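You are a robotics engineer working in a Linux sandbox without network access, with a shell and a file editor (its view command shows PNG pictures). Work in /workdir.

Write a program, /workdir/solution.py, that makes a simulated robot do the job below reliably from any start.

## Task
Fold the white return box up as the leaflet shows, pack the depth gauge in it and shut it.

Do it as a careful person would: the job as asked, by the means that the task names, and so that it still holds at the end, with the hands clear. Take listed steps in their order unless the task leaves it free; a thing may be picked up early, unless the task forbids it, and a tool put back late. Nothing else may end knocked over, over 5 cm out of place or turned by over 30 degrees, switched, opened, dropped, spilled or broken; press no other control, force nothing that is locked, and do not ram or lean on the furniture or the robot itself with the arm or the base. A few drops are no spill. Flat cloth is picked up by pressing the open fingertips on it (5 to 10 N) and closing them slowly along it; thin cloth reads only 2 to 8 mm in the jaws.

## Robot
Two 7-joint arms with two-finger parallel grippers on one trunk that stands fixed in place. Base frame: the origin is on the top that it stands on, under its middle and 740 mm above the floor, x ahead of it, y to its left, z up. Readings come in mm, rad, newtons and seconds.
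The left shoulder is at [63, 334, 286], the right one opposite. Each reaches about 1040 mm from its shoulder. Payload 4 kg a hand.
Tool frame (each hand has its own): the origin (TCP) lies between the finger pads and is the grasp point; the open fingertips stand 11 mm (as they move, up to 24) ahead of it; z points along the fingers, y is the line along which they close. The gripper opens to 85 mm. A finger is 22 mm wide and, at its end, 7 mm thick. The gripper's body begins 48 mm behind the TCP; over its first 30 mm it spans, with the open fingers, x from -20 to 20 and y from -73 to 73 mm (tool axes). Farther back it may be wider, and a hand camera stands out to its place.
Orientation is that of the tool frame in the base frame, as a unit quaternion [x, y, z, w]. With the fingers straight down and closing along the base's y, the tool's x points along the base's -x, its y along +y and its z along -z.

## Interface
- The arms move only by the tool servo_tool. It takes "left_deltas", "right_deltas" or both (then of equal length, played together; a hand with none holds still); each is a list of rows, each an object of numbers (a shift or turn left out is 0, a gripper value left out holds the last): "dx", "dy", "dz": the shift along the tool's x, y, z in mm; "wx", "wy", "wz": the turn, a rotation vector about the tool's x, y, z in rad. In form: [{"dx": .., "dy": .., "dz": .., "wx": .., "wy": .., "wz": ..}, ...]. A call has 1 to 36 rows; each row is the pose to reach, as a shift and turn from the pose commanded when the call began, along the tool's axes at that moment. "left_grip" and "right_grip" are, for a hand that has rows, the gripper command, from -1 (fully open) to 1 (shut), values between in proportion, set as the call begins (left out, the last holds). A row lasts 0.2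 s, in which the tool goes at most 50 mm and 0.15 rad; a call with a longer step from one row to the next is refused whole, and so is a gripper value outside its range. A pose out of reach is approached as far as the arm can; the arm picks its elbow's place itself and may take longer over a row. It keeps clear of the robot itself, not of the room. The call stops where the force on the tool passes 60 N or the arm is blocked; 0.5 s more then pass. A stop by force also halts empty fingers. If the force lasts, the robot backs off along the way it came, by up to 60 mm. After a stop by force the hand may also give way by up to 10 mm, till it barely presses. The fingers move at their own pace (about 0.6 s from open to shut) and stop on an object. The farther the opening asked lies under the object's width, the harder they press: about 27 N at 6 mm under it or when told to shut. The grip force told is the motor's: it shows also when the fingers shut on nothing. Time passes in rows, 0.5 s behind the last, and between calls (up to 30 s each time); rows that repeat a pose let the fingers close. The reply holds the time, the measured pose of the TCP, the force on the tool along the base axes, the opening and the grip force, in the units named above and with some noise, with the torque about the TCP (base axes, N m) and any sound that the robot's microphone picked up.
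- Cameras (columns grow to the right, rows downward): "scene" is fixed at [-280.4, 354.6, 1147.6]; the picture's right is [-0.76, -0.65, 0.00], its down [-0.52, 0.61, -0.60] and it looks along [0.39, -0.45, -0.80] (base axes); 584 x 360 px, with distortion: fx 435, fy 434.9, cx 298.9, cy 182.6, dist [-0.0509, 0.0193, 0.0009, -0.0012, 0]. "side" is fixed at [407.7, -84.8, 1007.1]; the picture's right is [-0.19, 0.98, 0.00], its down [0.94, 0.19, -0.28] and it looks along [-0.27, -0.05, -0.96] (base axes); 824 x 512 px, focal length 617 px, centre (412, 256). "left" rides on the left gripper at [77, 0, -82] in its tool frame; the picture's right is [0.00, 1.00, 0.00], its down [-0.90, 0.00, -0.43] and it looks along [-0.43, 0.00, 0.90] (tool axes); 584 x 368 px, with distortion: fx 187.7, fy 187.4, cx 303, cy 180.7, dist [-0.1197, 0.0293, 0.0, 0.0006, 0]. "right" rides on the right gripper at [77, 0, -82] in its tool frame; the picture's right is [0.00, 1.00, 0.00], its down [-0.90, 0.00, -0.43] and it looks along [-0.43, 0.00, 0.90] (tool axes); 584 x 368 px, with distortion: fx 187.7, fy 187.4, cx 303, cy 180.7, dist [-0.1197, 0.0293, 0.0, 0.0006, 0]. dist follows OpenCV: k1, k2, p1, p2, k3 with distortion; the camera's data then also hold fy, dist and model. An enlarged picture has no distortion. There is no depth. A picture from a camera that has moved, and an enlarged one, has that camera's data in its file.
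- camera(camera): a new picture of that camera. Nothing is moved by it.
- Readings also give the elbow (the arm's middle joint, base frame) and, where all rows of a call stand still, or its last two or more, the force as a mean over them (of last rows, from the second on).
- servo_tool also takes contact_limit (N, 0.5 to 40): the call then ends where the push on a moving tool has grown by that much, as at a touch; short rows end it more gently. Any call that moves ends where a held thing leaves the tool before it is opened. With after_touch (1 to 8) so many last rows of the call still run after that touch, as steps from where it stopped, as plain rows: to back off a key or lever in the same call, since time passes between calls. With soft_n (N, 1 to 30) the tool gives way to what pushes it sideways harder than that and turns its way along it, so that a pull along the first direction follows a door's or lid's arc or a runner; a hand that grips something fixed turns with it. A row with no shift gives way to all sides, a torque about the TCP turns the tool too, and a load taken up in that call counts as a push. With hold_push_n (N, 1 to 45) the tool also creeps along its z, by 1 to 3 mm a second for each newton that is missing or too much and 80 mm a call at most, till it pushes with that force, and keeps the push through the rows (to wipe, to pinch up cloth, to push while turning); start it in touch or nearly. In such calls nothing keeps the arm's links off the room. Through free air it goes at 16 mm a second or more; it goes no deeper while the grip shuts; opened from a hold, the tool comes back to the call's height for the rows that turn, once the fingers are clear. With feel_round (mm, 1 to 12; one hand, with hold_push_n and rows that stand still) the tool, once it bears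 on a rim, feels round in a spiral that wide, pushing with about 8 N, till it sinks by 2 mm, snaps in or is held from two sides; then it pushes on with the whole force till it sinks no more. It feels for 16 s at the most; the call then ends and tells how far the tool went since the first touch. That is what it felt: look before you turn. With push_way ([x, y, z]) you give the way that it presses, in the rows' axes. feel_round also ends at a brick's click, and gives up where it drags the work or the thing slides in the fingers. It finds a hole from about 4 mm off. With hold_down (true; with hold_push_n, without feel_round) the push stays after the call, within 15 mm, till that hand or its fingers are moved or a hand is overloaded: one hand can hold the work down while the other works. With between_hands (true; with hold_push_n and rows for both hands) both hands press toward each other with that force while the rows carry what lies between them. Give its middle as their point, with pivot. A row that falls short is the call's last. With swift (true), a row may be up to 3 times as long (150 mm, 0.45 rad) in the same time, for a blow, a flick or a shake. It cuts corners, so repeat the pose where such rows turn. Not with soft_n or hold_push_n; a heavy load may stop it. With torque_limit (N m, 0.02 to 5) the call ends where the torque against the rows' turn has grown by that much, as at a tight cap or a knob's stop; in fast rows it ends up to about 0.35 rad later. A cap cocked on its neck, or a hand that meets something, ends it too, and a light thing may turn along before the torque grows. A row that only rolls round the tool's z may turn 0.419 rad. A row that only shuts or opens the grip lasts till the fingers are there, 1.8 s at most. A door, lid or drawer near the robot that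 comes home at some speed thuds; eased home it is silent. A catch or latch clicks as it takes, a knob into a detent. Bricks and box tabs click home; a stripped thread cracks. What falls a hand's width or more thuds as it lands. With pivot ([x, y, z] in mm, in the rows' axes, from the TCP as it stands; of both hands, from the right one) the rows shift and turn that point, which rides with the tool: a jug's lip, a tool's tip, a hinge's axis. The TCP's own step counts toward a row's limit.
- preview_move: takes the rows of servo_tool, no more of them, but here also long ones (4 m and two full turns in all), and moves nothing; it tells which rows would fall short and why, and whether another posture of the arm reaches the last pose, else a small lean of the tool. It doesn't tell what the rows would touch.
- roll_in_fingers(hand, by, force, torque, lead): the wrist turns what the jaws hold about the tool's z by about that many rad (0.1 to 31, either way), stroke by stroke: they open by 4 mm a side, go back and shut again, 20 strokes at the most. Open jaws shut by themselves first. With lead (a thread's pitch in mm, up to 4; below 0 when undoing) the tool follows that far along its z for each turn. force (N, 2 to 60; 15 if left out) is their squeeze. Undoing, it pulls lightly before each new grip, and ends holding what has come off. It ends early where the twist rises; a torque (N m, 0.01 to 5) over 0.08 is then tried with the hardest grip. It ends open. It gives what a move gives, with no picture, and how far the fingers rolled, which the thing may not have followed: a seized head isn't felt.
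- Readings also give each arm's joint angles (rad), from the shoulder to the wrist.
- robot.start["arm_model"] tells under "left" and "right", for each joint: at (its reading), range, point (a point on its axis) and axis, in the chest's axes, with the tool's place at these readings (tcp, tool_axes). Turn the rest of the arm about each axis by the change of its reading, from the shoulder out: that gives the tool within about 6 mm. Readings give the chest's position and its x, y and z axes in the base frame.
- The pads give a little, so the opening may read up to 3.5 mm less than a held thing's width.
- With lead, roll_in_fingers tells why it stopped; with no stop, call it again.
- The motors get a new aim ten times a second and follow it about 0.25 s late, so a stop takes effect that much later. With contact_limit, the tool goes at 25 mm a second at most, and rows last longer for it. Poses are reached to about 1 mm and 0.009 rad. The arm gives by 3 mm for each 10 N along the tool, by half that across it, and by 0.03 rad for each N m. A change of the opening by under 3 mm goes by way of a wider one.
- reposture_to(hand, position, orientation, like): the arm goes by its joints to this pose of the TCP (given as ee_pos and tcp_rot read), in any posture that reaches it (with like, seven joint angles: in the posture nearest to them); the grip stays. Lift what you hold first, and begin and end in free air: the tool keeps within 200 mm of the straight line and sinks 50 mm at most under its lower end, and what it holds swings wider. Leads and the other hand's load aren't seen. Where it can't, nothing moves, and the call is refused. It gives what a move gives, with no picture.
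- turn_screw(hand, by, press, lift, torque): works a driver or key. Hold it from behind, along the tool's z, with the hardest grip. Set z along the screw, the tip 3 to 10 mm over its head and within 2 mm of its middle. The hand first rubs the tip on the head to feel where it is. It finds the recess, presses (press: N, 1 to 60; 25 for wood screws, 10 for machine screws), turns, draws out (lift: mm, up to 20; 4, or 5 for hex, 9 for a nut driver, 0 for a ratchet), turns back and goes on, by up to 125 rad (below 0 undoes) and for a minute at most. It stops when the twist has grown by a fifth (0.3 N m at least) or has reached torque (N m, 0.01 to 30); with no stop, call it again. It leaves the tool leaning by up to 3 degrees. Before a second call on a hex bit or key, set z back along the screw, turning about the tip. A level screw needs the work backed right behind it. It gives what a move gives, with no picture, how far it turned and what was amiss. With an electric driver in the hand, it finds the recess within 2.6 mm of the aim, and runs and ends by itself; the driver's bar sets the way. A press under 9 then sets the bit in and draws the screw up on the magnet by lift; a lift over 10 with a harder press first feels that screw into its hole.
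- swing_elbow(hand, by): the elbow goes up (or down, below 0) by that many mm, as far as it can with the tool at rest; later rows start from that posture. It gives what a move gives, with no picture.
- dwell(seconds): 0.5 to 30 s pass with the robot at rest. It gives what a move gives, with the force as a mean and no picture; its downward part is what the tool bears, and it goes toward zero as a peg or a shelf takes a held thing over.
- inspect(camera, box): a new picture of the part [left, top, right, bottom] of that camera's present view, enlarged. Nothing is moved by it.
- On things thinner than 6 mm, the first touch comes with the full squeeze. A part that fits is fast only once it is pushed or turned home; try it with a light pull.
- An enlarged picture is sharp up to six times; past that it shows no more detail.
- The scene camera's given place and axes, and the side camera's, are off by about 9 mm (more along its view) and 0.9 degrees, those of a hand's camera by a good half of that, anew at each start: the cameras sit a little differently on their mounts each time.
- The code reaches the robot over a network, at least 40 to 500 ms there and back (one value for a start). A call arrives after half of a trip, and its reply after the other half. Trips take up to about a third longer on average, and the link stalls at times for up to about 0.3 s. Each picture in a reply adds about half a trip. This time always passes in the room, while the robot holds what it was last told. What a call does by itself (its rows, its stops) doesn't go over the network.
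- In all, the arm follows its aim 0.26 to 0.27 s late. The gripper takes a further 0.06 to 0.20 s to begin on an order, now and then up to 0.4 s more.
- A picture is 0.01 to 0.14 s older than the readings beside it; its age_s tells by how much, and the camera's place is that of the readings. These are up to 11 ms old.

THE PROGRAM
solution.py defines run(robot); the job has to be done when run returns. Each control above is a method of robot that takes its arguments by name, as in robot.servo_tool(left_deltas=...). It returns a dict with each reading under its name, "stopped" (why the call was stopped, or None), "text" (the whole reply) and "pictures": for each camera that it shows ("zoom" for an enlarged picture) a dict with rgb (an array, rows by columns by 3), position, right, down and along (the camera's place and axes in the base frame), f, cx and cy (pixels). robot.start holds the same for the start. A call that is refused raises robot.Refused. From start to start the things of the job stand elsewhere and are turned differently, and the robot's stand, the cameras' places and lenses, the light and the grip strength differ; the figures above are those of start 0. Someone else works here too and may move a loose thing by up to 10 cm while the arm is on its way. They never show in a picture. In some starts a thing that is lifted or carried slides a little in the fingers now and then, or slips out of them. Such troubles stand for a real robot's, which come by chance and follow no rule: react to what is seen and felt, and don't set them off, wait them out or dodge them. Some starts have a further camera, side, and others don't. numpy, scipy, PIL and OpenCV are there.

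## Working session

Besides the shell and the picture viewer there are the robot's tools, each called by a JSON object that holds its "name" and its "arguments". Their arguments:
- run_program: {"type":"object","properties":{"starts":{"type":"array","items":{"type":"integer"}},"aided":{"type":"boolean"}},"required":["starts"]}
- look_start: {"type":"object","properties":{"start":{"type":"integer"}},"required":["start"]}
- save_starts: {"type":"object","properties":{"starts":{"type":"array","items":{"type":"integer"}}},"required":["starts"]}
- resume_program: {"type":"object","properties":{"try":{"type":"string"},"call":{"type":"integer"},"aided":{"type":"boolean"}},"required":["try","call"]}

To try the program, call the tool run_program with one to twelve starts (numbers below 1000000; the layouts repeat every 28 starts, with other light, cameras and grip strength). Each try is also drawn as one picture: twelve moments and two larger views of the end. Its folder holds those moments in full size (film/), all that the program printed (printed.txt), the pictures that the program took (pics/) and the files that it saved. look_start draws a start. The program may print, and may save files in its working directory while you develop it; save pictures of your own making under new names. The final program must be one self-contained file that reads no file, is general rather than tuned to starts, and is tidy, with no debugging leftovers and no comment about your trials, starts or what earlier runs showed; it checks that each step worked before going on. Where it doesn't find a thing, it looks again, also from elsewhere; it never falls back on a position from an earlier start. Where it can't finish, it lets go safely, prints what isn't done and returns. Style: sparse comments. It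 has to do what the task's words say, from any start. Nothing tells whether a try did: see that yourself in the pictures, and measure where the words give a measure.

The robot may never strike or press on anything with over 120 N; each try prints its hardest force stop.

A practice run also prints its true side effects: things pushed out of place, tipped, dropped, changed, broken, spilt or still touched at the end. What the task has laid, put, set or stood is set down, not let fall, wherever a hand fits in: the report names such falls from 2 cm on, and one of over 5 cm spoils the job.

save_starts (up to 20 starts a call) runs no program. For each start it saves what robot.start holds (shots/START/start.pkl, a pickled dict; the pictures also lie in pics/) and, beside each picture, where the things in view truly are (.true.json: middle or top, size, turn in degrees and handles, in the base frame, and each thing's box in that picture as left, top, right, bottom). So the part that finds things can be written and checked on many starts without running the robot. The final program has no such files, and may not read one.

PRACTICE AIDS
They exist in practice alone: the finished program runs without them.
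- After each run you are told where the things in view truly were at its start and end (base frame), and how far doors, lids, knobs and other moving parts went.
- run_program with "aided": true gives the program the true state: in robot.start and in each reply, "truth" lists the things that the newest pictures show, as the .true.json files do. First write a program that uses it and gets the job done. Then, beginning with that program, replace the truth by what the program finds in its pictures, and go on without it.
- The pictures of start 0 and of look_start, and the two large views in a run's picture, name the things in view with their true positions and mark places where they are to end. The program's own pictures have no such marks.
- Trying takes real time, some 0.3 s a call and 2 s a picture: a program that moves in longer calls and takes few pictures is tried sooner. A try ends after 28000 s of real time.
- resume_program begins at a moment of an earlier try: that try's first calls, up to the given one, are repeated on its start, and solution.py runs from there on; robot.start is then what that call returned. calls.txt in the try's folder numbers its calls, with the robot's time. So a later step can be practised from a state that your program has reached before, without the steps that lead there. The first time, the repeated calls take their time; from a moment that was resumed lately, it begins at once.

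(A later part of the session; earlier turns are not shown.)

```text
truly, parts that move: white return box right side turns from 90 (shut) to 0 (open) degrees: 0 at the start, 0 to 156 on the way, 89.2 at the end; white return box lid flap turns from 90 (shut) to 0 (open) degrees: 0 at the start, 0 to 124.6 on the way, 88.5 at the end; white return box right back ear turns from 90 (shut) to 0 (open) degrees: 0 at the start, -60.5 to 151.1 on the way, 90 at the end; white return box right front ear turns from 90 (shut) to 0 (open) degrees: -0 at the start, -60.5 to 149 on the way, 89.5 at the end; white return box right lid wing turns from 90 (shut) to 0 (open) degrees: 0 at the start, 0 to 108.1 on the way, 87 at the end; white return box back wall turns from 90 (shut) to 0 (open) degrees: -0 at the start, -0.2 to 90.7 on the way, 90.6 at the end; white return box lid turns from 90 (shut) to 0 (open) degrees: -0 at the start, -0.4 to 91.9 on the way, 91.9 at the end; white return box front wall turns from 90 (shut) to 0 (open) degrees: -0 at the start, -0 to 90.7 on the way, 89.3 at the end
The box is folded, packed and shut.

start 3003: the program ran to its end; ended at 1043 s after 529 calls; force stops 0; side effects: none; picture: runs/093_start3003/film.png
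truly, at the start (base frame, mm): white return box middle [190.0, -243.0, 2.0], turned -68.0 degrees; depth gauge middle [268.0, -431.0, 10.0], turned -139.0 degrees; white return box inside top [192.0, -243.0, 3.0], turned -68.0 degrees; leaflet middle [365.0, 59.0, 133.0], turned -42.0 degrees; white return box left lid wing middle [305.0, -100.0, 2.0], turned to 0.0 degrees (shut 90.0, open 0.0); white return box lid flap middle [403.0, -159.0, 2.0], turned to 0.0 degrees (shut 90.0, open 0.0); white return box lid middle [336.0, -186.0, 2.0], turned to -0.0 degrees (shut 90.0, open 0.0); white return box left back ear middle [228.0, -120.0, 2.0], turned to 0.0 degrees (shut 90.0, open 0.0); white return box back wall middle [266.0, -213.0, 2.0], turned to -0.0 degrees (shut 90.0, open 0.0); white return box right lid wing middle [372.0, -269.0, 2.0], turned to 0.0 degrees (shut 90.0, open 0.0); white return box left side middle [153.0, -149.0, 2.0], turned to 0.0 degrees (shut 90.0, open 0.0); white return box right back ear middle [302.0, -308.0, 2.0], turned to 0.0 degrees (shut 90.0, open 0.0); white return box right side middle [227.0, -337.0, 2.0], turned to 0.0 degrees (shut 90.0, open 0.0); white return box left front ear middle [76.0, -180.0, 2.0], turned to -0.0 degrees (shut 90.0, open 0.0); white return box front wall middle [115.0, -273.0, 2.0], turned to -0.0 degrees (shut 90.0, open 0.0); white return box right front ear middle [151.0, -368.0, 2.0], turned to -0.0 degrees (shut 90.0, open 0.0)
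truly, at the end (base frame, mm): white return box middle [370.0, -259.0, 2.0], turned 71.0 degrees; depth gauge middle [370.0, -261.0, 13.0], turned -109.0 degrees; white return box inside top [368.0, -259.0, 3.0], turned 71.0 degrees; white return box lid middle [366.0, -258.0, 40.0], turned to 90.0 degrees (shut 90.0, open 0.0); white return box wall top middle [425.0, -278.0, 41.0], turned to 84.1 degrees (shut 90.0, open 0.0); white return box lid flap middle [418.0, -276.0, 24.0], turned to 90.3 degrees (shut 90.0, open 0.0); white return box back wall middle [312.0, -239.0, 21.0], turned to 90.6 degrees (shut 90.0, open 0.0); white return box inner wall middle [421.0, -277.0, 22.0], turned to 94.8 degrees (shut 90.0, open 0.0); white return box right lid wing middle [393.0, -185.0, 26.0], turned to 86.9 degrees (shut 90.0, open 0.0); white return box left lid wing middle [342.0, -332.0, 26.0], turned to 86.9 degrees (shut 90.0, open 0.0); white return box front wall middle [428.0, -279.0, 21.0], turned to 89.2 degrees (shut 90.0, open 0.0); white return box right back ear middle [334.0, -184.0, 21.0], turned to 90.0 degrees (shut 90.0, open 0.0); white return box left back ear middle [295.0, -296.0, 21.0], turned to 90.0 degrees (shut 90.0, open 0.0); white return box right side middle [397.0, -182.0, 21.0], turned to 89.1 degrees (shut 90.0, open 0.0); white return box left side middle [343.0, -336.0, 21.0], turned to 88.9 degrees (shut 90.0, open 0.0); white return box left front ear middle [406.0, -333.0, 21.0], turned to 89.5 degrees (shut 90.0, open 0.0)
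truly, parts that move: white return box left lid wing turns from 90 (shut) to 0 (open) degrees: 0 at the start, 0 to 113.1 on the way, 86.9 at the end; white return box lid flap turns from 90 (shut) to 0 (open) degrees: 0 at the start, 0 to 122 on the way, 90.3 at the end; white return box lid turns from 90 (shut) to 0 (open) degrees: -0 at the start, -0.4 to 90 on the way, 90 at the end; white return box left back ear turns from 90 (shut) to 0 (open) degrees: 0 at the start, -38.8 to 150 on the way, 90 at the end; white return box back wall turns from 90 (shut) to 0 (open) degrees: -0 at the start, -0.2 to 90.7 on the way, 90.6 at the end; white return box right lid wing turns from 90 (shut) to 0 (open) degrees: 0 at the start, 0 to 114.6 on the way, 86.9 at the end; white return box left side turns from 90 (shut) to 0 (open) degrees: 0 at the start, 0 to 149.8 on the way, 88.9 at the end; white return box right back ear turns from 90 (shut) to 0 (open) degrees: 0 at the start, -47.4 to 147.5 on the way, 90 at the end
The box is folded, packed and shut.

start 3004: the program ran to its end; ended at 1148 s after 528 calls; force stops 0; side effects: none; picture: runs/093_start3004/film.png
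truly, at the start (base frame, mm): white return box middle [192.0, 88.0, 2.0], turned -13.0 degrees; depth gauge middle [314.0, -98.0, 10.0], turned -61.0 degrees; white return box inside top [193.0, 90.0, 3.0], turned -13.0 degrees; leaflet middle [519.0, 96.0, 133.0], turned -94.0 degrees; white return box right lid wing middle [317.0, 224.0, 2.0], turned to 0.0 degrees (shut 90.0, open 0.0); white return box lid flap middle [243.0, 312.0, 2.0], turned to 0.0 degrees (shut 90.0, open 0.0); white return box lid middle [227.0, 242.0, 2.0], turned to -0.0 degrees (shut 90.0, open 0.0); white return box right back ear middle [309.0, 145.0, 2.0], turned to 0.0 degrees (shut 90.0, open 0.0); white return box back wall middle [210.0, 168.0, 2.0], turned to -0.0 degrees (shut 90.0, open 0.0); white return box right front ear middle [273.0, -14.0, 2.0], turned to -0.0 degrees (shut 90.0, open 0.0); white return box left lid wing middle [139.0, 264.0, 2.0], turned to 0.0 degrees (shut 90.0, open 0.0); white return box right side middle [291.0, 66.0, 2.0], turned to 0.0 degrees (shut 90.0, open 0.0); white return box left back ear middle [112.0, 189.0, 2.0], turned to 0.0 degrees (shut 90.0, open 0.0)
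truly, at the end (base frame, mm): white return box middle [352.0, -244.0, 2.0], turned -90.0 degrees; depth gauge middle [349.0, -245.0, 13.0], turned -91.0 degrees; white return box inside top [354.0, -244.0, 3.0], turned -90.0 degrees; white return box lid middle [357.0, -244.0, 38.0], turned to 91.6 degrees (shut 90.0, open 0.0); white return box wall top middle [294.0, -243.0, 41.0], turned to 84.9 degrees (shut 90.0, open 0.0); white return box back wall middle [414.0, -244.0, 21.0], turned to 90.6 degrees (shut 90.0, open 0.0); white return box inner wall middle [297.0, -243.0, 22.0], turned to 94.1 degrees (shut 90.0, open 0.0); white return box lid flap middle [301.0, -243.0, 21.0], turned to 88.7 degrees (shut 90.0, open 0.0); white return box front wall middle [290.0, -243.0, 21.0], turned to 89.2 degrees (shut 90.0, open 0.0); white return box right lid wing middle [354.0, -322.0, 24.0], turned to 87.0 degrees (shut 90.0, open 0.0); white return box left lid wing middle [355.0, -166.0, 24.0], turned to 87.0 degrees (shut 90.0, open 0.0); white return box right back ear middle [410.0, -304.0, 21.0], turned to 90.0 degrees (shut 90.0, open 0.0); white return box right side middle [352.0, -326.0, 21.0], turned to 89.2 degrees (shut 90.0, open 0.0); white return box left back ear middle [411.0, -185.0, 21.0], turned to 90.0 degrees (shut 90.0, open 0.0); white return box left side middle [353.0, -162.0, 21.0], turned to 89.2 degrees (shut 90.0, open 0.0); white return box right front ear middle [293.0, -301.0, 21.0], turned to 89.5 degrees (shut 90.0, open 0.0)
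truly, parts that move: white return box right lid wing turns from 90 (shut) to 0 (open) degrees: 0 at the start, 0 to 112.6 on the way, 87 at the end; white return box lid flap turns from 90 (shut) to 0 (open) degrees: 0 at the start, 0 to 124.7 on the way, 88.7 at the end; white return box lid turns from 90 (shut) to 0 (open) degrees: -0 at the start, -0.3 to 91.6 on the way, 91.6 at the end; white return box right back ear turns from 90 (shut) to 0 (open) degrees: 0 at the start, -54.4 to 150.2 on the way, 90 at the end; white return box back wall turns from 90 (shut) to 0 (open) degrees: -0 at the start, -0.2 to 90.7 on the way, 90.6 at the end; white return box right front ear turns from 90 (shut) to 0 (open) degrees: -0 at the start, -54.5 to 151 on the way, 89.5 at the end; white return box left lid wing turns from 90 (shut) to 0 (open) degrees: 0 at the start, 0 to 116 on the way, 87 at the end; white return box right side turns from 90 (shut) to 0 (open) degrees: 0 at the start, -0.1 to 154.1 on the way, 89.2 at the end
The box is folded, packed and shut.

start 3005: the program ran to its end; ended at 1097 s after 517 calls; force stops 0; side effects: none; picture: runs/093_start3005/film.png
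truly, at the start (base frame, mm): white return box middle [170.0, -157.0, 2.0], turned 54.0 degrees; depth gauge middle [199.0, 141.0, 10.0], turned -130.0 degrees; white return box inside top [169.0, -156.0, 3.0], turned 54.0 degrees; white return box right front ear middle [296.0, -124.0, 2.0], turned to -0.0 degrees (shut 90.0, open 0.0); white return box right side middle [229.0, -75.0, 2.0], turned to 0.0 degrees (shut 90.0, open 0.0); white return box right back ear middle [164.0, -28.0, 2.0], turned to 0.0 degrees (shut 90.0, open 0.0); white return box front wall middle [236.0, -205.0, 2.0], turned to -0.0 degrees (shut 90.0, open 0.0); white return box wall top middle [254.0, -218.0, 2.0], turned to -0.0 degrees (shut 90.0, open 0.0); white return box inner wall middle [273.0, -231.0, 2.0], turned to 0.0 degrees (shut 90.0, open 0.0); white return box right lid wing middle [94.0, 10.0, 2.0], turned to 0.0 degrees (shut 90.0, open 0.0); white return box back wall middle [104.0, -110.0, 2.0], turned to -0.0 degrees (shut 90.0, open 0.0); white return box left front ear middle [178.0, -287.0, 2.0], turned to -0.0 degrees (shut 90.0, open 0.0); white return box lid middle [42.0, -65.0, 2.0], turned to -0.0 degrees (shut 90.0, open 0.0)
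truly, at the end (base frame, mm): white return box middle [250.0, 34.0, 2.0], turned -20.0 degrees; depth gauge middle [243.0, 35.0, 13.0], turned 161.0 degrees; white return box inside top [251.0, 36.0, 3.0], turned -20.0 degrees; white return box lid middle [252.0, 39.0, 39.0], turned to 91.0 degrees (shut 90.0, open 0.0); white return box wall top middle [230.0, -21.0, 41.0], turned to 86.0 degrees (shut 90.0, open 0.0); white return box lid flap middle [233.0, -14.0, 23.0], turned to 89.3 degrees (shut 90.0, open 0.0); white return box back wall middle [271.0, 92.0, 21.0], turned to 90.3 degrees (shut 90.0, open 0.0); white return box inner wall middle [232.0, -17.0, 22.0], turned to 93.0 degrees (shut 90.0, open 0.0); white return box left lid wing middle [178.0, 63.0, 25.0], turned to 87.0 degrees (shut 90.0, open 0.0); white return box front wall middle [229.0, -24.0, 21.0], turned to 89.2 degrees (shut 90.0, open 0.0); white return box right lid wing middle [324.0, 10.0, 25.0], turned to 87.0 degrees (shut 90.0, open 0.0); white return box left back ear middle [214.0, 109.0, 21.0], turned to 89.7 degrees (shut 90.0, open 0.0); white return box left side middle [173.0, 62.0, 21.0], turned to 89.0 degrees (shut 90.0, open 0.0); white return box right side middle [327.0, 6.0, 21.0], turned to 89.0 degrees (shut 90.0, open 0.0); white return box left front ear middle [176.0, -1.0, 21.0], turned to 89.5 degrees (shut 90.0, open 0.0); white return box right front ear middle [284.0, -40.0, 21.0], turned to 89.5 degrees (shut 90.0, open 0.0)
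truly, parts that move: white return box right front ear turns from 90 (shut) to 0 (open) degrees: -0 at the start, -66.3 to 146.6 on the way, 89.5 at the end; white return box right side turns from 90 (shut) to 0 (open) degrees: 0 at the start, -0.1 to 157.4 on the way, 89 at the end; white return box right back ear turns from 90 (shut) to 0 (open) degrees: 0 at the start, -66.3 to 152.8 on the way, 89.7 at the end; white return box front wall turns from 90 (shut) to 0 (open) degrees: -0 at the start, -0 to 90.9 on the way, 89.2 at the end; white return box wall top turns from 90 (shut) to 0 (open) degrees: -0 at the start, -0 to 138.8 on the way, 86 at the end; white return box inner wall turns from 90 (shut) to 0 (open) degrees: 0 at the start, 0 to 108 on the way, 93 at the end; white return box right lid wing turns from 90 (shut) to 0 (open) degrees: 0 at the start, -0.1 to 115.3 on the way, 87 at the end; white return box back wall turns from 90 (shut) to 0 (open) degrees: -0 at the start, -0.4 to 90.7 on the way, 90.3 at the end
The box is folded, packed and shut.

start 3006: the program ran to its end; ended at 1096 s after 497 calls; force stops 0; side effects: none; picture: runs/093_start3006/film.png
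truly, at the start (base frame, mm): white return box middle [283.0, -125.0, 2.0], turned 61.0 degrees; depth gauge middle [203.0, 146.0, 10.0], turned -55.0 degrees; white return box inside top [282.0, -124.0, 3.0], turned 61.0 degrees; white return box inner wall middle [394.0, -186.0, 2.0], turned to -0.0 degrees (shut 90.0, open 0.0); white return box left front ear middle [307.0, -253.0, 2.0], turned to -0.0 degrees (shut 90.0, open 0.0); white return box wall top middle [375.0, -176.0, 2.0], turned to -0.0 degrees (shut 90.0, open 0.0); white return box right front ear middle [404.0, -77.0, 2.0], turned to -0.0 degrees (shut 90.0, open 0.0); white return box front wall middle [355.0, -165.0, 2.0], turned to -0.0 degrees (shut 90.0, open 0.0); white return box right side middle [332.0, -37.0, 2.0], turned to 0.0 degrees (shut 90.0, open 0.0); white return box left side middle [235.0, -214.0, 2.0], turned to 0.0 degrees (shut 90.0, open 0.0); white return box right back ear middle [262.0, 2.0, 2.0], turned to 0.0 degrees (shut 90.0, open 0.0)
truly, at the end (base frame, mm): white return box middle [293.0, 7.0, 2.0], turned -168.0 degrees; depth gauge middle [295.0, 13.0, 13.0], turned -168.0 degrees; white return box inside top [293.0, 6.0, 3.0], turned -168.0 degrees; white return box lid middle [294.0, 3.0, 37.0], turned to 92.7 degrees (shut 90.0, open 0.0); white return box wall top middle [281.0, 64.0, 41.0], turned to 86.6 degrees (shut 90.0, open 0.0); white return box back wall middle [306.0, -53.0, 21.0], turned to 90.6 degrees (shut 90.0, open 0.0); white return box inner wall middle [282.0, 61.0, 22.0], turned to 92.3 degrees (shut 90.0, open 0.0); white return box lid flap middle [282.0, 57.0, 19.0], turned to 87.5 degrees (shut 90.0, open 0.0); white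 return box front wall middle [280.0, 68.0, 21.0], turned to 89.2 degrees (shut 90.0, open 0.0); white return box left lid wing middle [370.0, 21.0, 23.0], turned to 87.1 degrees (shut 90.0, open 0.0); white return box right lid wing middle [218.0, -12.0, 23.0], turned to 87.1 degrees (shut 90.0, open 0.0); white return box left back ear middle [364.0, -37.0, 21.0], turned to 90.0 degrees (shut 90.0, open 0.0); white return box right back ear middle [247.0, -62.0, 21.0], turned to 90.0 degrees (shut 90.0, open 0.0); white return box left side middle [373.0, 25.0, 21.0], turned to 89.4 degrees (shut 90.0, open 0.0); white return box right side middle [213.0, -10.0, 21.0], turned to 89.4 degrees (shut 90.0, open 0.0); white return box left front ear middle [337.0, 76.0, 21.0], turned to 89.5 degrees (shut 90.0, open 0.0)
truly, parts that move: white return box inner wall turns from 90 (shut) to 0 (open) degrees: -0 at the start, -0 to 110.3 on the way, 92.3 at the end; white return box left front ear turns from 90 (shut) to 0 (open) degrees: -0 at the start, -69.1 to 150.8 on the way, 89.5 at the end; white return box wall top turns from 90 (shut) to 0 (open) degrees: -0 at the start, -0 to 140.2 on the way, 86.6 at the end; white return box right front ear turns from 90 (shut) to 0 (open) degrees: -0 at the start, -57.7 to 149.2 on the way, 89.5 at the end; white return box front wall turns from 90 (shut) to 0 (open) degrees: -0 at the start, -0 to 90.7 on the way, 89.2 at the end; white return box right side turns from 90 (shut) to 0 (open) degrees: 0 at the start, 0 to 154.9 on the way, 89.4 at the end; white return box left side turns from 90 (shut) to 0 (open) degrees: 0 at the start, 0 to 158.1 on the way, 89.4 at the end; white return box right back ear turns from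 90 (shut) to 0 (open) degrees: 0 at the start, -57.6 to 149.1 on the way, 90 at the end
depth gauge: the gauge has slid in the fingers and touches the table
depth gauge: the gauge is not in the fingers
The box is folded, packed and shut.

start 3007: the program ran to its end; ended at 1056 s after 535 calls; force stops 1, the hardest at 60 N; side effects: none; picture: runs/093_start3007/film.png
truly, at the start (base frame, mm): white return box middle [240.0, -339.0, 2.0], turned -57.0 degrees; depth gauge middle [477.0, -412.0, 10.0], turned 79.0 degrees; white return box inside top [242.0, -338.0, 3.0], turned -57.0 degrees; leaflet middle [531.0, -110.0, 133.0], turned -44.0 degrees; white return box lid flap middle [431.0, -212.0, 2.0], turned to 0.0 degrees (shut 90.0, open 0.0); white return box right back ear middle [363.0, -378.0, 2.0], turned to 0.0 degrees (shut 90.0, open 0.0); white return box right side middle [296.0, -423.0, 2.0], turned to 0.0 degrees (shut 90.0, open 0.0); white return box right front ear middle [227.0, -468.0, 2.0], turned to -0.0 degrees (shut 90.0, open 0.0); white return box right lid wing middle [424.0, -327.0, 2.0], turned to 0.0 degrees (shut 90.0, open 0.0); white return box left lid wing middle [323.0, -174.0, 2.0], turned to 0.0 degrees (shut 90.0, open 0.0); white return box lid middle [371.0, -252.0, 2.0], turned to -0.0 degrees (shut 90.0, open 0.0); white return box back wall middle [308.0, -294.0, 2.0], turned to -0.0 degrees (shut 90.0, open 0.0); white return box left back ear middle [252.0, -210.0, 2.0], turned to 0.0 degrees (shut 90.0, open 0.0); white return box front wall middle [172.0, -383.0, 2.0], turned to -0.0 degrees (shut 90.0, open 0.0)
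truly, at the end (base frame, mm): white return box middle [369.0, -281.0, 2.0], turned 70.0 degrees; depth gauge middle [371.0, -280.0, 13.0], turned 70.0 degrees; white return box inside top [367.0, -281.0, 3.0], turned 70.0 degrees; white return box lid middle [365.0, -280.0, 41.0], turned to 89.4 degrees (shut 90.0, open 0.0); white return box wall top middle [424.0, -301.0, 41.0], turned to 84.3 degrees (shut 90.0, open 0.0); white return box lid flap middle [417.0, -299.0, 25.0], turned to 90.9 degrees (shut 90.0, open 0.0); white return box back wall middle [311.0, -260.0, 21.0], turned to 90.6 degrees (shut 90.0, open 0.0); white return box inner wall middle [420.0, -300.0, 22.0], turned to 94.6 degrees (shut 90.0, open 0.0); white return box left lid wing middle [340.0, -353.0, 26.0], turned to 86.8 degrees (shut 90.0, open 0.0); white return box right lid wing middle [394.0, -207.0, 26.0], turned to 86.8 degrees (shut 90.0, open 0.0); white return box front wall middle [427.0, -302.0, 21.0], turned to 89.2 degrees (shut 90.0, open 0.0); white return box left back ear middle [294.0, -317.0, 21.0], turned to 90.0 degrees (shut 90.0, open 0.0); white return box right back ear middle [335.0, -205.0, 21.0], turned to 90.0 degrees (shut 90.0, open 0.0); white return box left side middle [341.0, -358.0, 21.0], turned to 88.8 degrees (shut 90.0, open 0.0); white return box right side middle [397.0, -204.0, 21.0], turned to 88.8 degrees (shut 90.0, open 0.0); white return box left front ear middle [404.0, -355.0, 21.0], turned to 89.5 degrees (shut 90.0, open 0.0)
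truly, parts that move: white return box lid flap turns from 90 (shut) to 0 (open) degrees: 0 at the start, -0.1 to 129.3 on the way, 90.9 at the end; white return box right back ear turns from 90 (shut) to 0 (open) degrees: 0 at the start, -50.2 to 151.8 on the way, 90 at the end; white return box right side turns from 90 (shut) to 0 (open) degrees: 0 at the start, 0 to 152.8 on the way, 88.8 at the end; white return box right front ear turns from 90 (shut) to 0 (open) degrees: -0 at the start, -50.2 to 150.9 on the way, 89.5 at the end; white return box right lid wing turns from 90 (shut) to 0 (open) degrees: 0 at the start, 0 to 113.2 on the way, 86.8 at the end; white return box left lid wing turns from 90 (shut) to 0 (open) degrees: 0 at the start, 0 to 112.2 on the way, 86.8 at the end; white return box lid turns from 90 (shut) to 0 (open) degrees: -0 at the start, -0.5 to 89.4 on the way, 89.4 at the end; white return box back wall turns from 90 (shut) to 0 (open) degrees: -0 at the start, -0.2 to 90.7 on the way, 90.6 at the end
left side: stopped in row 6 (right hand): the force on the tool passed its limit at 60 N (the readings are from after the stop); the commanded pose is now the measured one
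The box is folded, packed and shut.

start 3008: the program ran to its end; ended at 1174 s after 535 calls; force stops 0; side effects: none; picture: runs/093_start3008/film.png
truly, at the start (base frame, mm): white return box middle [175.0, -203.0, 2.0], turned 171.0 degrees; depth gauge middle [207.0, 17.0, 10.0], turned -107.0 degrees; white return box inside top [175.0, -204.0, 3.0], turned 171.0 degrees; white return box left front ear middle [288.0, -137.0, 2.0], turned to -0.0 degrees (shut 90.0, open 0.0); white return box left side middle [275.0, -219.0, 2.0], turned to 0.0 degrees (shut 90.0, open 0.0); white return box inner wall middle [195.0, -78.0, 2.0], turned to 0.0 degrees (shut 90.0, open 0.0); white return box wall top middle [192.0, -100.0, 2.0], turned to -0.0 degrees (shut 90.0, open 0.0); white return box front wall middle [188.0, -122.0, 2.0], turned to -0.0 degrees (shut 90.0, open 0.0); white return box left back ear middle [262.0, -298.0, 2.0], turned to 0.0 degrees (shut 90.0, open 0.0); white return box back wall middle [162.0, -283.0, 2.0], turned to -0.0 degrees (shut 90.0, open 0.0); white return box left lid wing middle [240.0, -375.0, 2.0], turned to 0.0 degrees (shut 90.0, open 0.0); white return box right front ear middle [89.0, -105.0, 2.0], turned to -0.0 degrees (shut 90.0, open 0.0)
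truly, at the end (base frame, mm): white return box middle [257.0, 34.0, 2.0], turned -20.0 degrees; depth gauge middle [255.0, 34.0, 13.0], turned -21.0 degrees; white return box inside top [257.0, 36.0, 3.0], turned -20.0 degrees; white return box lid middle [259.0, 39.0, 38.0], turned to 92.1 degrees (shut 90.0, open 0.0); white return box wall top middle [236.0, -21.0, 41.0], turned to 84.7 degrees (shut 90.0, open 0.0); white return box back wall middle [278.0, 92.0, 21.0], turned to 90.6 degrees (shut 90.0, open 0.0); white return box inner wall middle [238.0, -17.0, 22.0], turned to 94.2 degrees (shut 90.0, open 0.0); white return box lid flap middle [239.0, -14.0, 20.0], turned to 88.3 degrees (shut 90.0, open 0.0); white return box front wall middle [235.0, -24.0, 21.0], turned to 89.2 degrees (shut 90.0, open 0.0); white return box left lid wing middle [185.0, 64.0, 24.0], turned to 87.0 degrees (shut 90.0, open 0.0); white return box right lid wing middle [331.0, 10.0, 24.0], turned to 87.2 degrees (shut 90.0, open 0.0); white return box left back ear middle [222.0, 110.0, 21.0], turned to 90.0 degrees (shut 90.0, open 0.0); white return box left side middle [180.0, 63.0, 21.0], turned to 89.3 degrees (shut 90.0, open 0.0); white return box right side middle [333.0, 6.0, 21.0], turned to 90.1 degrees (shut 90.0, open 0.0); white return box left front ear middle [183.0, 0.0, 21.0], turned to 89.5 degrees (shut 90.0, open 0.0); white return box right front ear middle [290.0, -40.0, 21.0], turned to 89.5 degrees (shut 90.0, open 0.0)
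truly, parts that move: white return box left front ear turns from 90 (shut) to 0 (open) degrees: -0 at the start, -74.7 to 150.3 on the way, 89.5 at the end; white return box left side turns from 90 (shut) to 0 (open) degrees: 0 at the start, 0 to 159.7 on the way, 89.3 at the end; white return box inner wall turns from 90 (shut) to 0 (open) degrees: 0 at the start, 0 to 110 on the way, 94.2 at the end; white return box wall top turns from 90 (shut) to 0 (open) degrees: -0 at the start, -0 to 140.3 on the way, 84.7 at the end; white return box front wall turns from 90 (shut) to 0 (open) degrees: -0 at the start, -0 to 90.7 on the way, 89.2 at the end; white return box left back ear turns from 90 (shut) to 0 (open) degrees: 0 at the start, -74.7 to 149.6 on the way, 90 at the end; white return box back wall turns from 90 (shut) to 0 (open) degrees: -0 at the start, -0.2 to 90.7 on the way, 90.6 at the end; white return box left lid wing turns from 90 (shut) to 0 (open) degrees: 0 at the start, -0.1 to 120.1 on the way, 87 at the end
inner wall: stopped in row 6 (right hand): the force on the tool changed by as much as was asked; the commanded pose now lies on the row's line, as far along as the tool got
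The box is folded, packed and shut.

start 3009: the program ran to its end; ended at 1133 s after 547 calls; force stops 0; side effects: none; picture: runs/093_start3009/film.png
truly, at the start (base frame, mm): white return box middle [214.0, -122.0, 2.0], turned 78.0 degrees; depth gauge middle [177.0, 107.0, 10.0], turned 15.0 degrees; white return box inside top [212.0, -121.0, 3.0], turned 78.0 degrees; white return box right front ear middle [315.0, -40.0, 2.0], turned to -0.0 degrees (shut 90.0, open 0.0); white return box right side middle [235.0, -23.0, 2.0], turned to 0.0 degrees (shut 90.0, open 0.0); white return box inner wall middle [338.0, -148.0, 2.0], turned to -0.0 degrees (shut 90.0, open 0.0); white return box wall top middle [316.0, -143.0, 2.0], turned to -0.0 degrees (shut 90.0, open 0.0); white return box front wall middle [293.0, -139.0, 2.0], turned to -0.0 degrees (shut 90.0, open 0.0); white return box right back ear middle [156.0, -6.0, 2.0], turned to 0.0 degrees (shut 90.0, open 0.0); white return box back wall middle [134.0, -105.0, 2.0], turned to -0.0 degrees (shut 90.0, open 0.0); white return box left front ear middle [273.0, -237.0, 2.0], turned to -0.0 degrees (shut 90.0, open 0.0); white return box left side middle [193.0, -220.0, 2.0], turned to 0.0 degrees (shut 90.0, open 0.0); white return box right lid wing middle [77.0, 1.0, 2.0], turned to 0.0 degrees (shut 90.0, open 0.0); white return box lid middle [60.0, -89.0, 2.0], turned to -0.0 degrees (shut 90.0, open 0.0); white return box left back ear middle [114.0, -203.0, 2.0], turned to 0.0 degrees (shut 90.0, open 0.0)
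truly, at the end (base frame, mm): white return box middle [256.0, 35.0, 2.0], turned -21.0 degrees; depth gauge middle [254.0, 35.0, 13.0], turned -21.0 degrees; white return box inside top [256.0, 37.0, 3.0], turned -21.0 degrees; white return box lid middle [257.0, 40.0, 38.0], turned to 92.1 degrees (shut 90.0, open 0.0); white return box wall top middle [234.0, -19.0, 41.0], turned to 84.9 degrees (shut 90.0, open 0.0); white return box back wall middle [278.0, 93.0, 21.0], turned to 90.6 degrees (shut 90.0, open 0.0); white return box inner wall middle [236.0, -16.0, 22.0], turned to 94.0 degrees (shut 90.0, open 0.0); white return box lid flap middle [237.0, -12.0, 20.0], turned to 88.3 degrees (shut 90.0, open 0.0); white return box front wall middle [233.0, -22.0, 21.0], turned to 89.2 degrees (shut 90.0, open 0.0); white return box right lid wing middle [329.0, 10.0, 24.0], turned to 87.0 degrees (shut 90.0, open 0.0); white return box left lid wing middle [184.0, 66.0, 24.0], turned to 87.0 degrees (shut 90.0, open 0.0); white return box right back ear middle [332.0, 68.0, 21.0], turned to 90.0 degrees (shut 90.0, open 0.0); white return box left back ear middle [221.0, 111.0, 21.0], turned to 90.0 degrees (shut 90.0, open 0.0); white return box right side middle [332.0, 6.0, 21.0], turned to 89.3 degrees (shut 90.0, open 0.0); white return box left side middle [179.0, 65.0, 21.0], turned to 89.3 degrees (shut 90.0, open 0.0); white return box right front ear middle [288.0, -40.0, 21.0], turned to 89.5 degrees (shut 90.0, open 0.0)
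truly, parts that move: white return box right front ear turns from 90 (shut) to 0 (open) degrees: -0 at the start, -67 to 149.7 on the way, 89.5 at the end; white return box right side turns from 90 (shut) to 0 (open) degrees: 0 at the start, -0.1 to 157.7 on the way, 89.3 at the end; white return box inner wall turns from 90 (shut) to 0 (open) degrees: -0 at the start, -0 to 107.8 on the way, 94 at the end; white return box wall top turns from 90 (shut) to 0 (open) degrees: -0 at the start, -0.1 to 141.7 on the way, 84.9 at the end; white return box front wall turns from 90 (shut) to 0 (open) degrees: -0 at the start, -0.1 to 90.8 on the way, 89.2 at the end; white return box right back ear turns from 90 (shut) to 0 (open) degrees: 0 at the start, -66.9 to 151.7 on the way, 90 at the end; white return box back wall turns from 90 (shut) to 0 (open) degrees: -0 at the start, -0.2 to 90.7 on the way, 90.6 at the end; white return box left front ear turns from 90 (shut) to 0 (open) degrees: -0 at the start, -65.6 to 151.5 on the way, 89.5 at the end
left side: the gauge is not in the fingers
The box is folded, packed and shut.

start 3010: the program ran to its end; ended at 1047 s after 521 calls; force stops 0; side effects: none; picture: runs/093_start3010/film.png
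truly, at the start (base frame, mm): white return box middle [257.0, -402.0, 2.0], turned 19.0 degrees; depth gauge middle [533.0, -582.0, 10.0], turned 10.0 degrees; white return box inside top [256.0, -400.0, 3.0], turned 19.0 degrees; white return box right front ear middle [379.0, -447.0, 2.0], turned to -0.0 degrees (shut 90.0, open 0.0); leaflet middle [458.0, -96.0, 133.0], turned -37.0 degrees; white return box right side middle [352.0, -369.0, 2.0], turned to 0.0 degrees (shut 90.0, open 0.0); white return box wall top middle [291.0, -500.0, 2.0], turned to -0.0 degrees (shut 90.0, open 0.0); white return box inner wall middle [298.0, -522.0, 2.0], turned to 0.0 degrees (shut 90.0, open 0.0); white return box front wall middle [283.0, -479.0, 2.0], turned to -0.0 degrees (shut 90.0, open 0.0); white return box right back ear middle [326.0, -293.0, 2.0], turned to 0.0 degrees (shut 90.0, open 0.0); white return box back wall middle [230.0, -325.0, 2.0], turned to -0.0 degrees (shut 90.0, open 0.0); white return box left front ear middle [188.0, -513.0, 2.0], turned to -0.0 degrees (shut 90.0, open 0.0); white return box right lid wing middle [291.0, -221.0, 2.0], turned to 0.0 degrees (shut 90.0, open 0.0); white return box left side middle [161.0, -435.0, 2.0], turned to 0.0 degrees (shut 90.0, open 0.0); white return box lid middle [206.0, -253.0, 2.0], turned to -0.0 degrees (shut 90.0, open 0.0); white return box left back ear middle [135.0, -359.0, 2.0], turned to 0.0 degrees (shut 90.0, open 0.0)
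truly, at the end (base frame, mm): white return box middle [348.0, -325.0, 2.0], turned 61.0 degrees; depth gauge middle [347.0, -328.0, 13.0], turned 60.0 degrees; white return box inside top [347.0, -324.0, 3.0], turned 61.0 degrees; white return box lid middle [344.0, -323.0, 41.0], turned to 89.5 degrees (shut 90.0, open 0.0); white return box wall top middle [399.0, -354.0, 41.0], turned to 87.4 degrees (shut 90.0, open 0.0); white return box lid flap middle [393.0, -350.0, 25.0], turned to 90.7 degrees (shut 90.0, open 0.0); white return box back wall middle [295.0, -295.0, 21.0], turned to 90.5 degrees (shut 90.0, open 0.0); white return box inner wall middle [396.0, -352.0, 22.0], turned to 91.6 degrees (shut 90.0, open 0.0); white return box left lid wing middle [308.0, -392.0, 26.0], turned to 86.8 degrees (shut 90.0, open 0.0); white return box right lid wing middle [385.0, -256.0, 26.0], turned to 86.8 degrees (shut 90.0, open 0.0); white return box front wall middle [402.0, -355.0, 21.0], turned to 89.2 degrees (shut 90.0, open 0.0); white return box left back ear middle [268.0, -348.0, 21.0], turned to 89.8 degrees (shut 90.0, open 0.0); white return box right back ear middle [327.0, -245.0, 21.0], turned to 89.8 degrees (shut 90.0, open 0.0); white return box left side middle [308.0, -396.0, 21.0], turned to 88.8 degrees (shut 90.0, open 0.0); white return box right side middle [388.0, -254.0, 21.0], turned to 88.8 degrees (shut 90.0, open 0.0); white return box left front ear middle [371.0, -404.0, 21.0], turned to 89.5 degrees (shut 90.0, open 0.0)
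truly, parts that move: white return box right front ear turns from 90 (shut) to 0 (open) degrees: -0 at the start, -43.5 to 148.6 on the way, 89.5 at the end; white return box right side turns from 90 (shut) to 0 (open) degrees: 0 at the start, 0 to 150.9 on the way, 88.8 at the end; white return box wall top turns from 90 (shut) to 0 (open) degrees: -0 at the start, -0.1 to 139.8 on the way, 87.4 at the end; white return box inner wall turns from 90 (shut) to 0 (open) degrees: 0 at the start, -0.8 to 109.5 on the way, 91.6 at the end; white return box front wall turns from 90 (shut) to 0 (open) degrees: -0 at the start, -0.1 to 90.7 on the way, 89.2 at the end; white return box right back ear turns from 90 (shut) to 0 (open) degrees: 0 at the start, -43.4 to 151.2 on the way, 89.8 at the end; white return box back wall turns from 90 (shut) to 0 (open) degrees: -0 at the start, -0.2 to 90.7 on the way, 90.5 at the end; white return box left front ear turns from 90 (shut) to 0 (open) degrees: -0 at the start, -70.1 to 150.9 on the way, 89.5 at the end
right ears: the gauge has been moved
The box is folded, packed and shut.

start 3011: the program ran to its end; ended at 1495 s after 602 calls; force stops 0; side effects: none; picture: runs/093_start3011/film.png
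truly, at the start (base frame, mm): white return box middle [89.0, -168.0, 2.0], turned 177.0 degrees; depth gauge middle [59.0, 173.0, 10.0], turned 70.0 degrees; white return box inside top [88.0, -170.0, 3.0], turned 177.0 degrees; white return box left front ear middle [193.0, -91.0, 2.0], turned to -0.0 degrees (shut 90.0, open 0.0); white return box left side middle [190.0, -173.0, 2.0], turned to 0.0 degrees (shut 90.0, open 0.0); white return box left lid wing middle [173.0, -332.0, 2.0], turned to 0.0 degrees (shut 90.0, open 0.0); white return box left back ear middle [186.0, -253.0, 2.0], turned to 0.0 degrees (shut 90.0, open 0.0); white return box inner wall middle [94.0, -42.0, 2.0], turned to 0.0 degrees (shut 90.0, open 0.0); white return box wall top middle [93.0, -64.0, 2.0], turned to -0.0 degrees (shut 90.0, open 0.0); white return box front wall middle [92.0, -87.0, 2.0], turned to -0.0 degrees (shut 90.0, open 0.0); white return box lid flap middle [78.0, -397.0, 2.0], turned to 0.0 degrees (shut 90.0, open 0.0); white return box back wall middle [85.0, -250.0, 2.0], turned to -0.0 degrees (shut 90.0, open 0.0); white return box lid middle [82.0, -326.0, 2.0], turned to -0.0 degrees (shut 90.0, open 0.0)
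truly, at the end (base frame, mm): white return box middle [177.0, 40.0, 2.0], turned -31.0 degrees; depth gauge middle [180.0, 34.0, 13.0], turned 149.0 degrees; white return box inside top [178.0, 41.0, 3.0], turned -31.0 degrees; white return box lid middle [180.0, 43.0, 38.0], turned to 92.2 degrees (shut 90.0, open 0.0); white return box wall top middle [147.0, -11.0, 41.0], turned to 87.1 degrees (shut 90.0, open 0.0); white return box inner wall middle [149.0, -7.0, 22.0], turned to 91.8 degrees (shut 90.0, open 0.0); white return box lid flap middle [151.0, -4.0, 20.0], turned to 88.1 degrees (shut 90.0, open 0.0); white return box back wall middle [209.0, 92.0, 21.0], turned to 90.6 degrees (shut 90.0, open 0.0); white return box front wall middle [145.0, -13.0, 21.0], turned to 89.2 degrees (shut 90.0, open 0.0); white return box right lid wing middle [245.0, 2.0, 23.0], turned to 87.1 degrees (shut 90.0, open 0.0); white return box left lid wing middle [112.0, 82.0, 23.0], turned to 87.1 degrees (shut 90.0, open 0.0); white return box right side middle [247.0, -3.0, 21.0], turned to 89.4 degrees (shut 90.0, open 0.0); white return box right back ear middle [258.0, 59.0, 21.0], turned to 90.0 degrees (shut 90.0, open 0.0); white return box left back ear middle [157.0, 120.0, 21.0], turned to 90.0 degrees (shut 90.0, open 0.0); white return box left side middle [107.0, 82.0, 21.0], turned to 89.3 degrees (shut 90.0, open 0.0); white return box left front ear middle [98.0, 19.0, 21.0], turned to 89.5 degrees (shut 90.0, open 0.0)
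truly, parts that move: white return box left front ear turns from 90 (shut) to 0 (open) degrees: -0 at the start, -30.8 to 149.5 on the way, 89.5 at the end; white return box left side turns from 90 (shut) to 0 (open) degrees: 0 at the start, 0 to 147.6 on the way, 89.3 at the end; white return box left lid wing turns from 90 (shut) to 0 (open) degrees: 0 at the start, 0 to 114.8 on the way, 87.1 at the end; white return box left back ear turns from 90 (shut) to 0 (open) degrees: 0 at the start, -30.7 to 148.9 on the way, 90 at the end; white return box inner wall turns from 90 (shut) to 0 (open) degrees: 0 at the start, 0 to 110.4 on the way, 91.8 at the end; white return box wall top turns from 90 (shut) to 0 (open) degrees: -0 at the start, -0 to 137.8 on the way, 87.1 at the end; white return box front wall turns from 90 (shut) to 0 (open) degrees: -0 at the start, -0.1 to 90.7 on the way, 89.2 at the end; white return box lid flap turns from 90 (shut) to 0 (open) degrees: 0 at the start, 0 to 126.3 on the way, 88.1 at the end
The box is folded, packed and shut.
```

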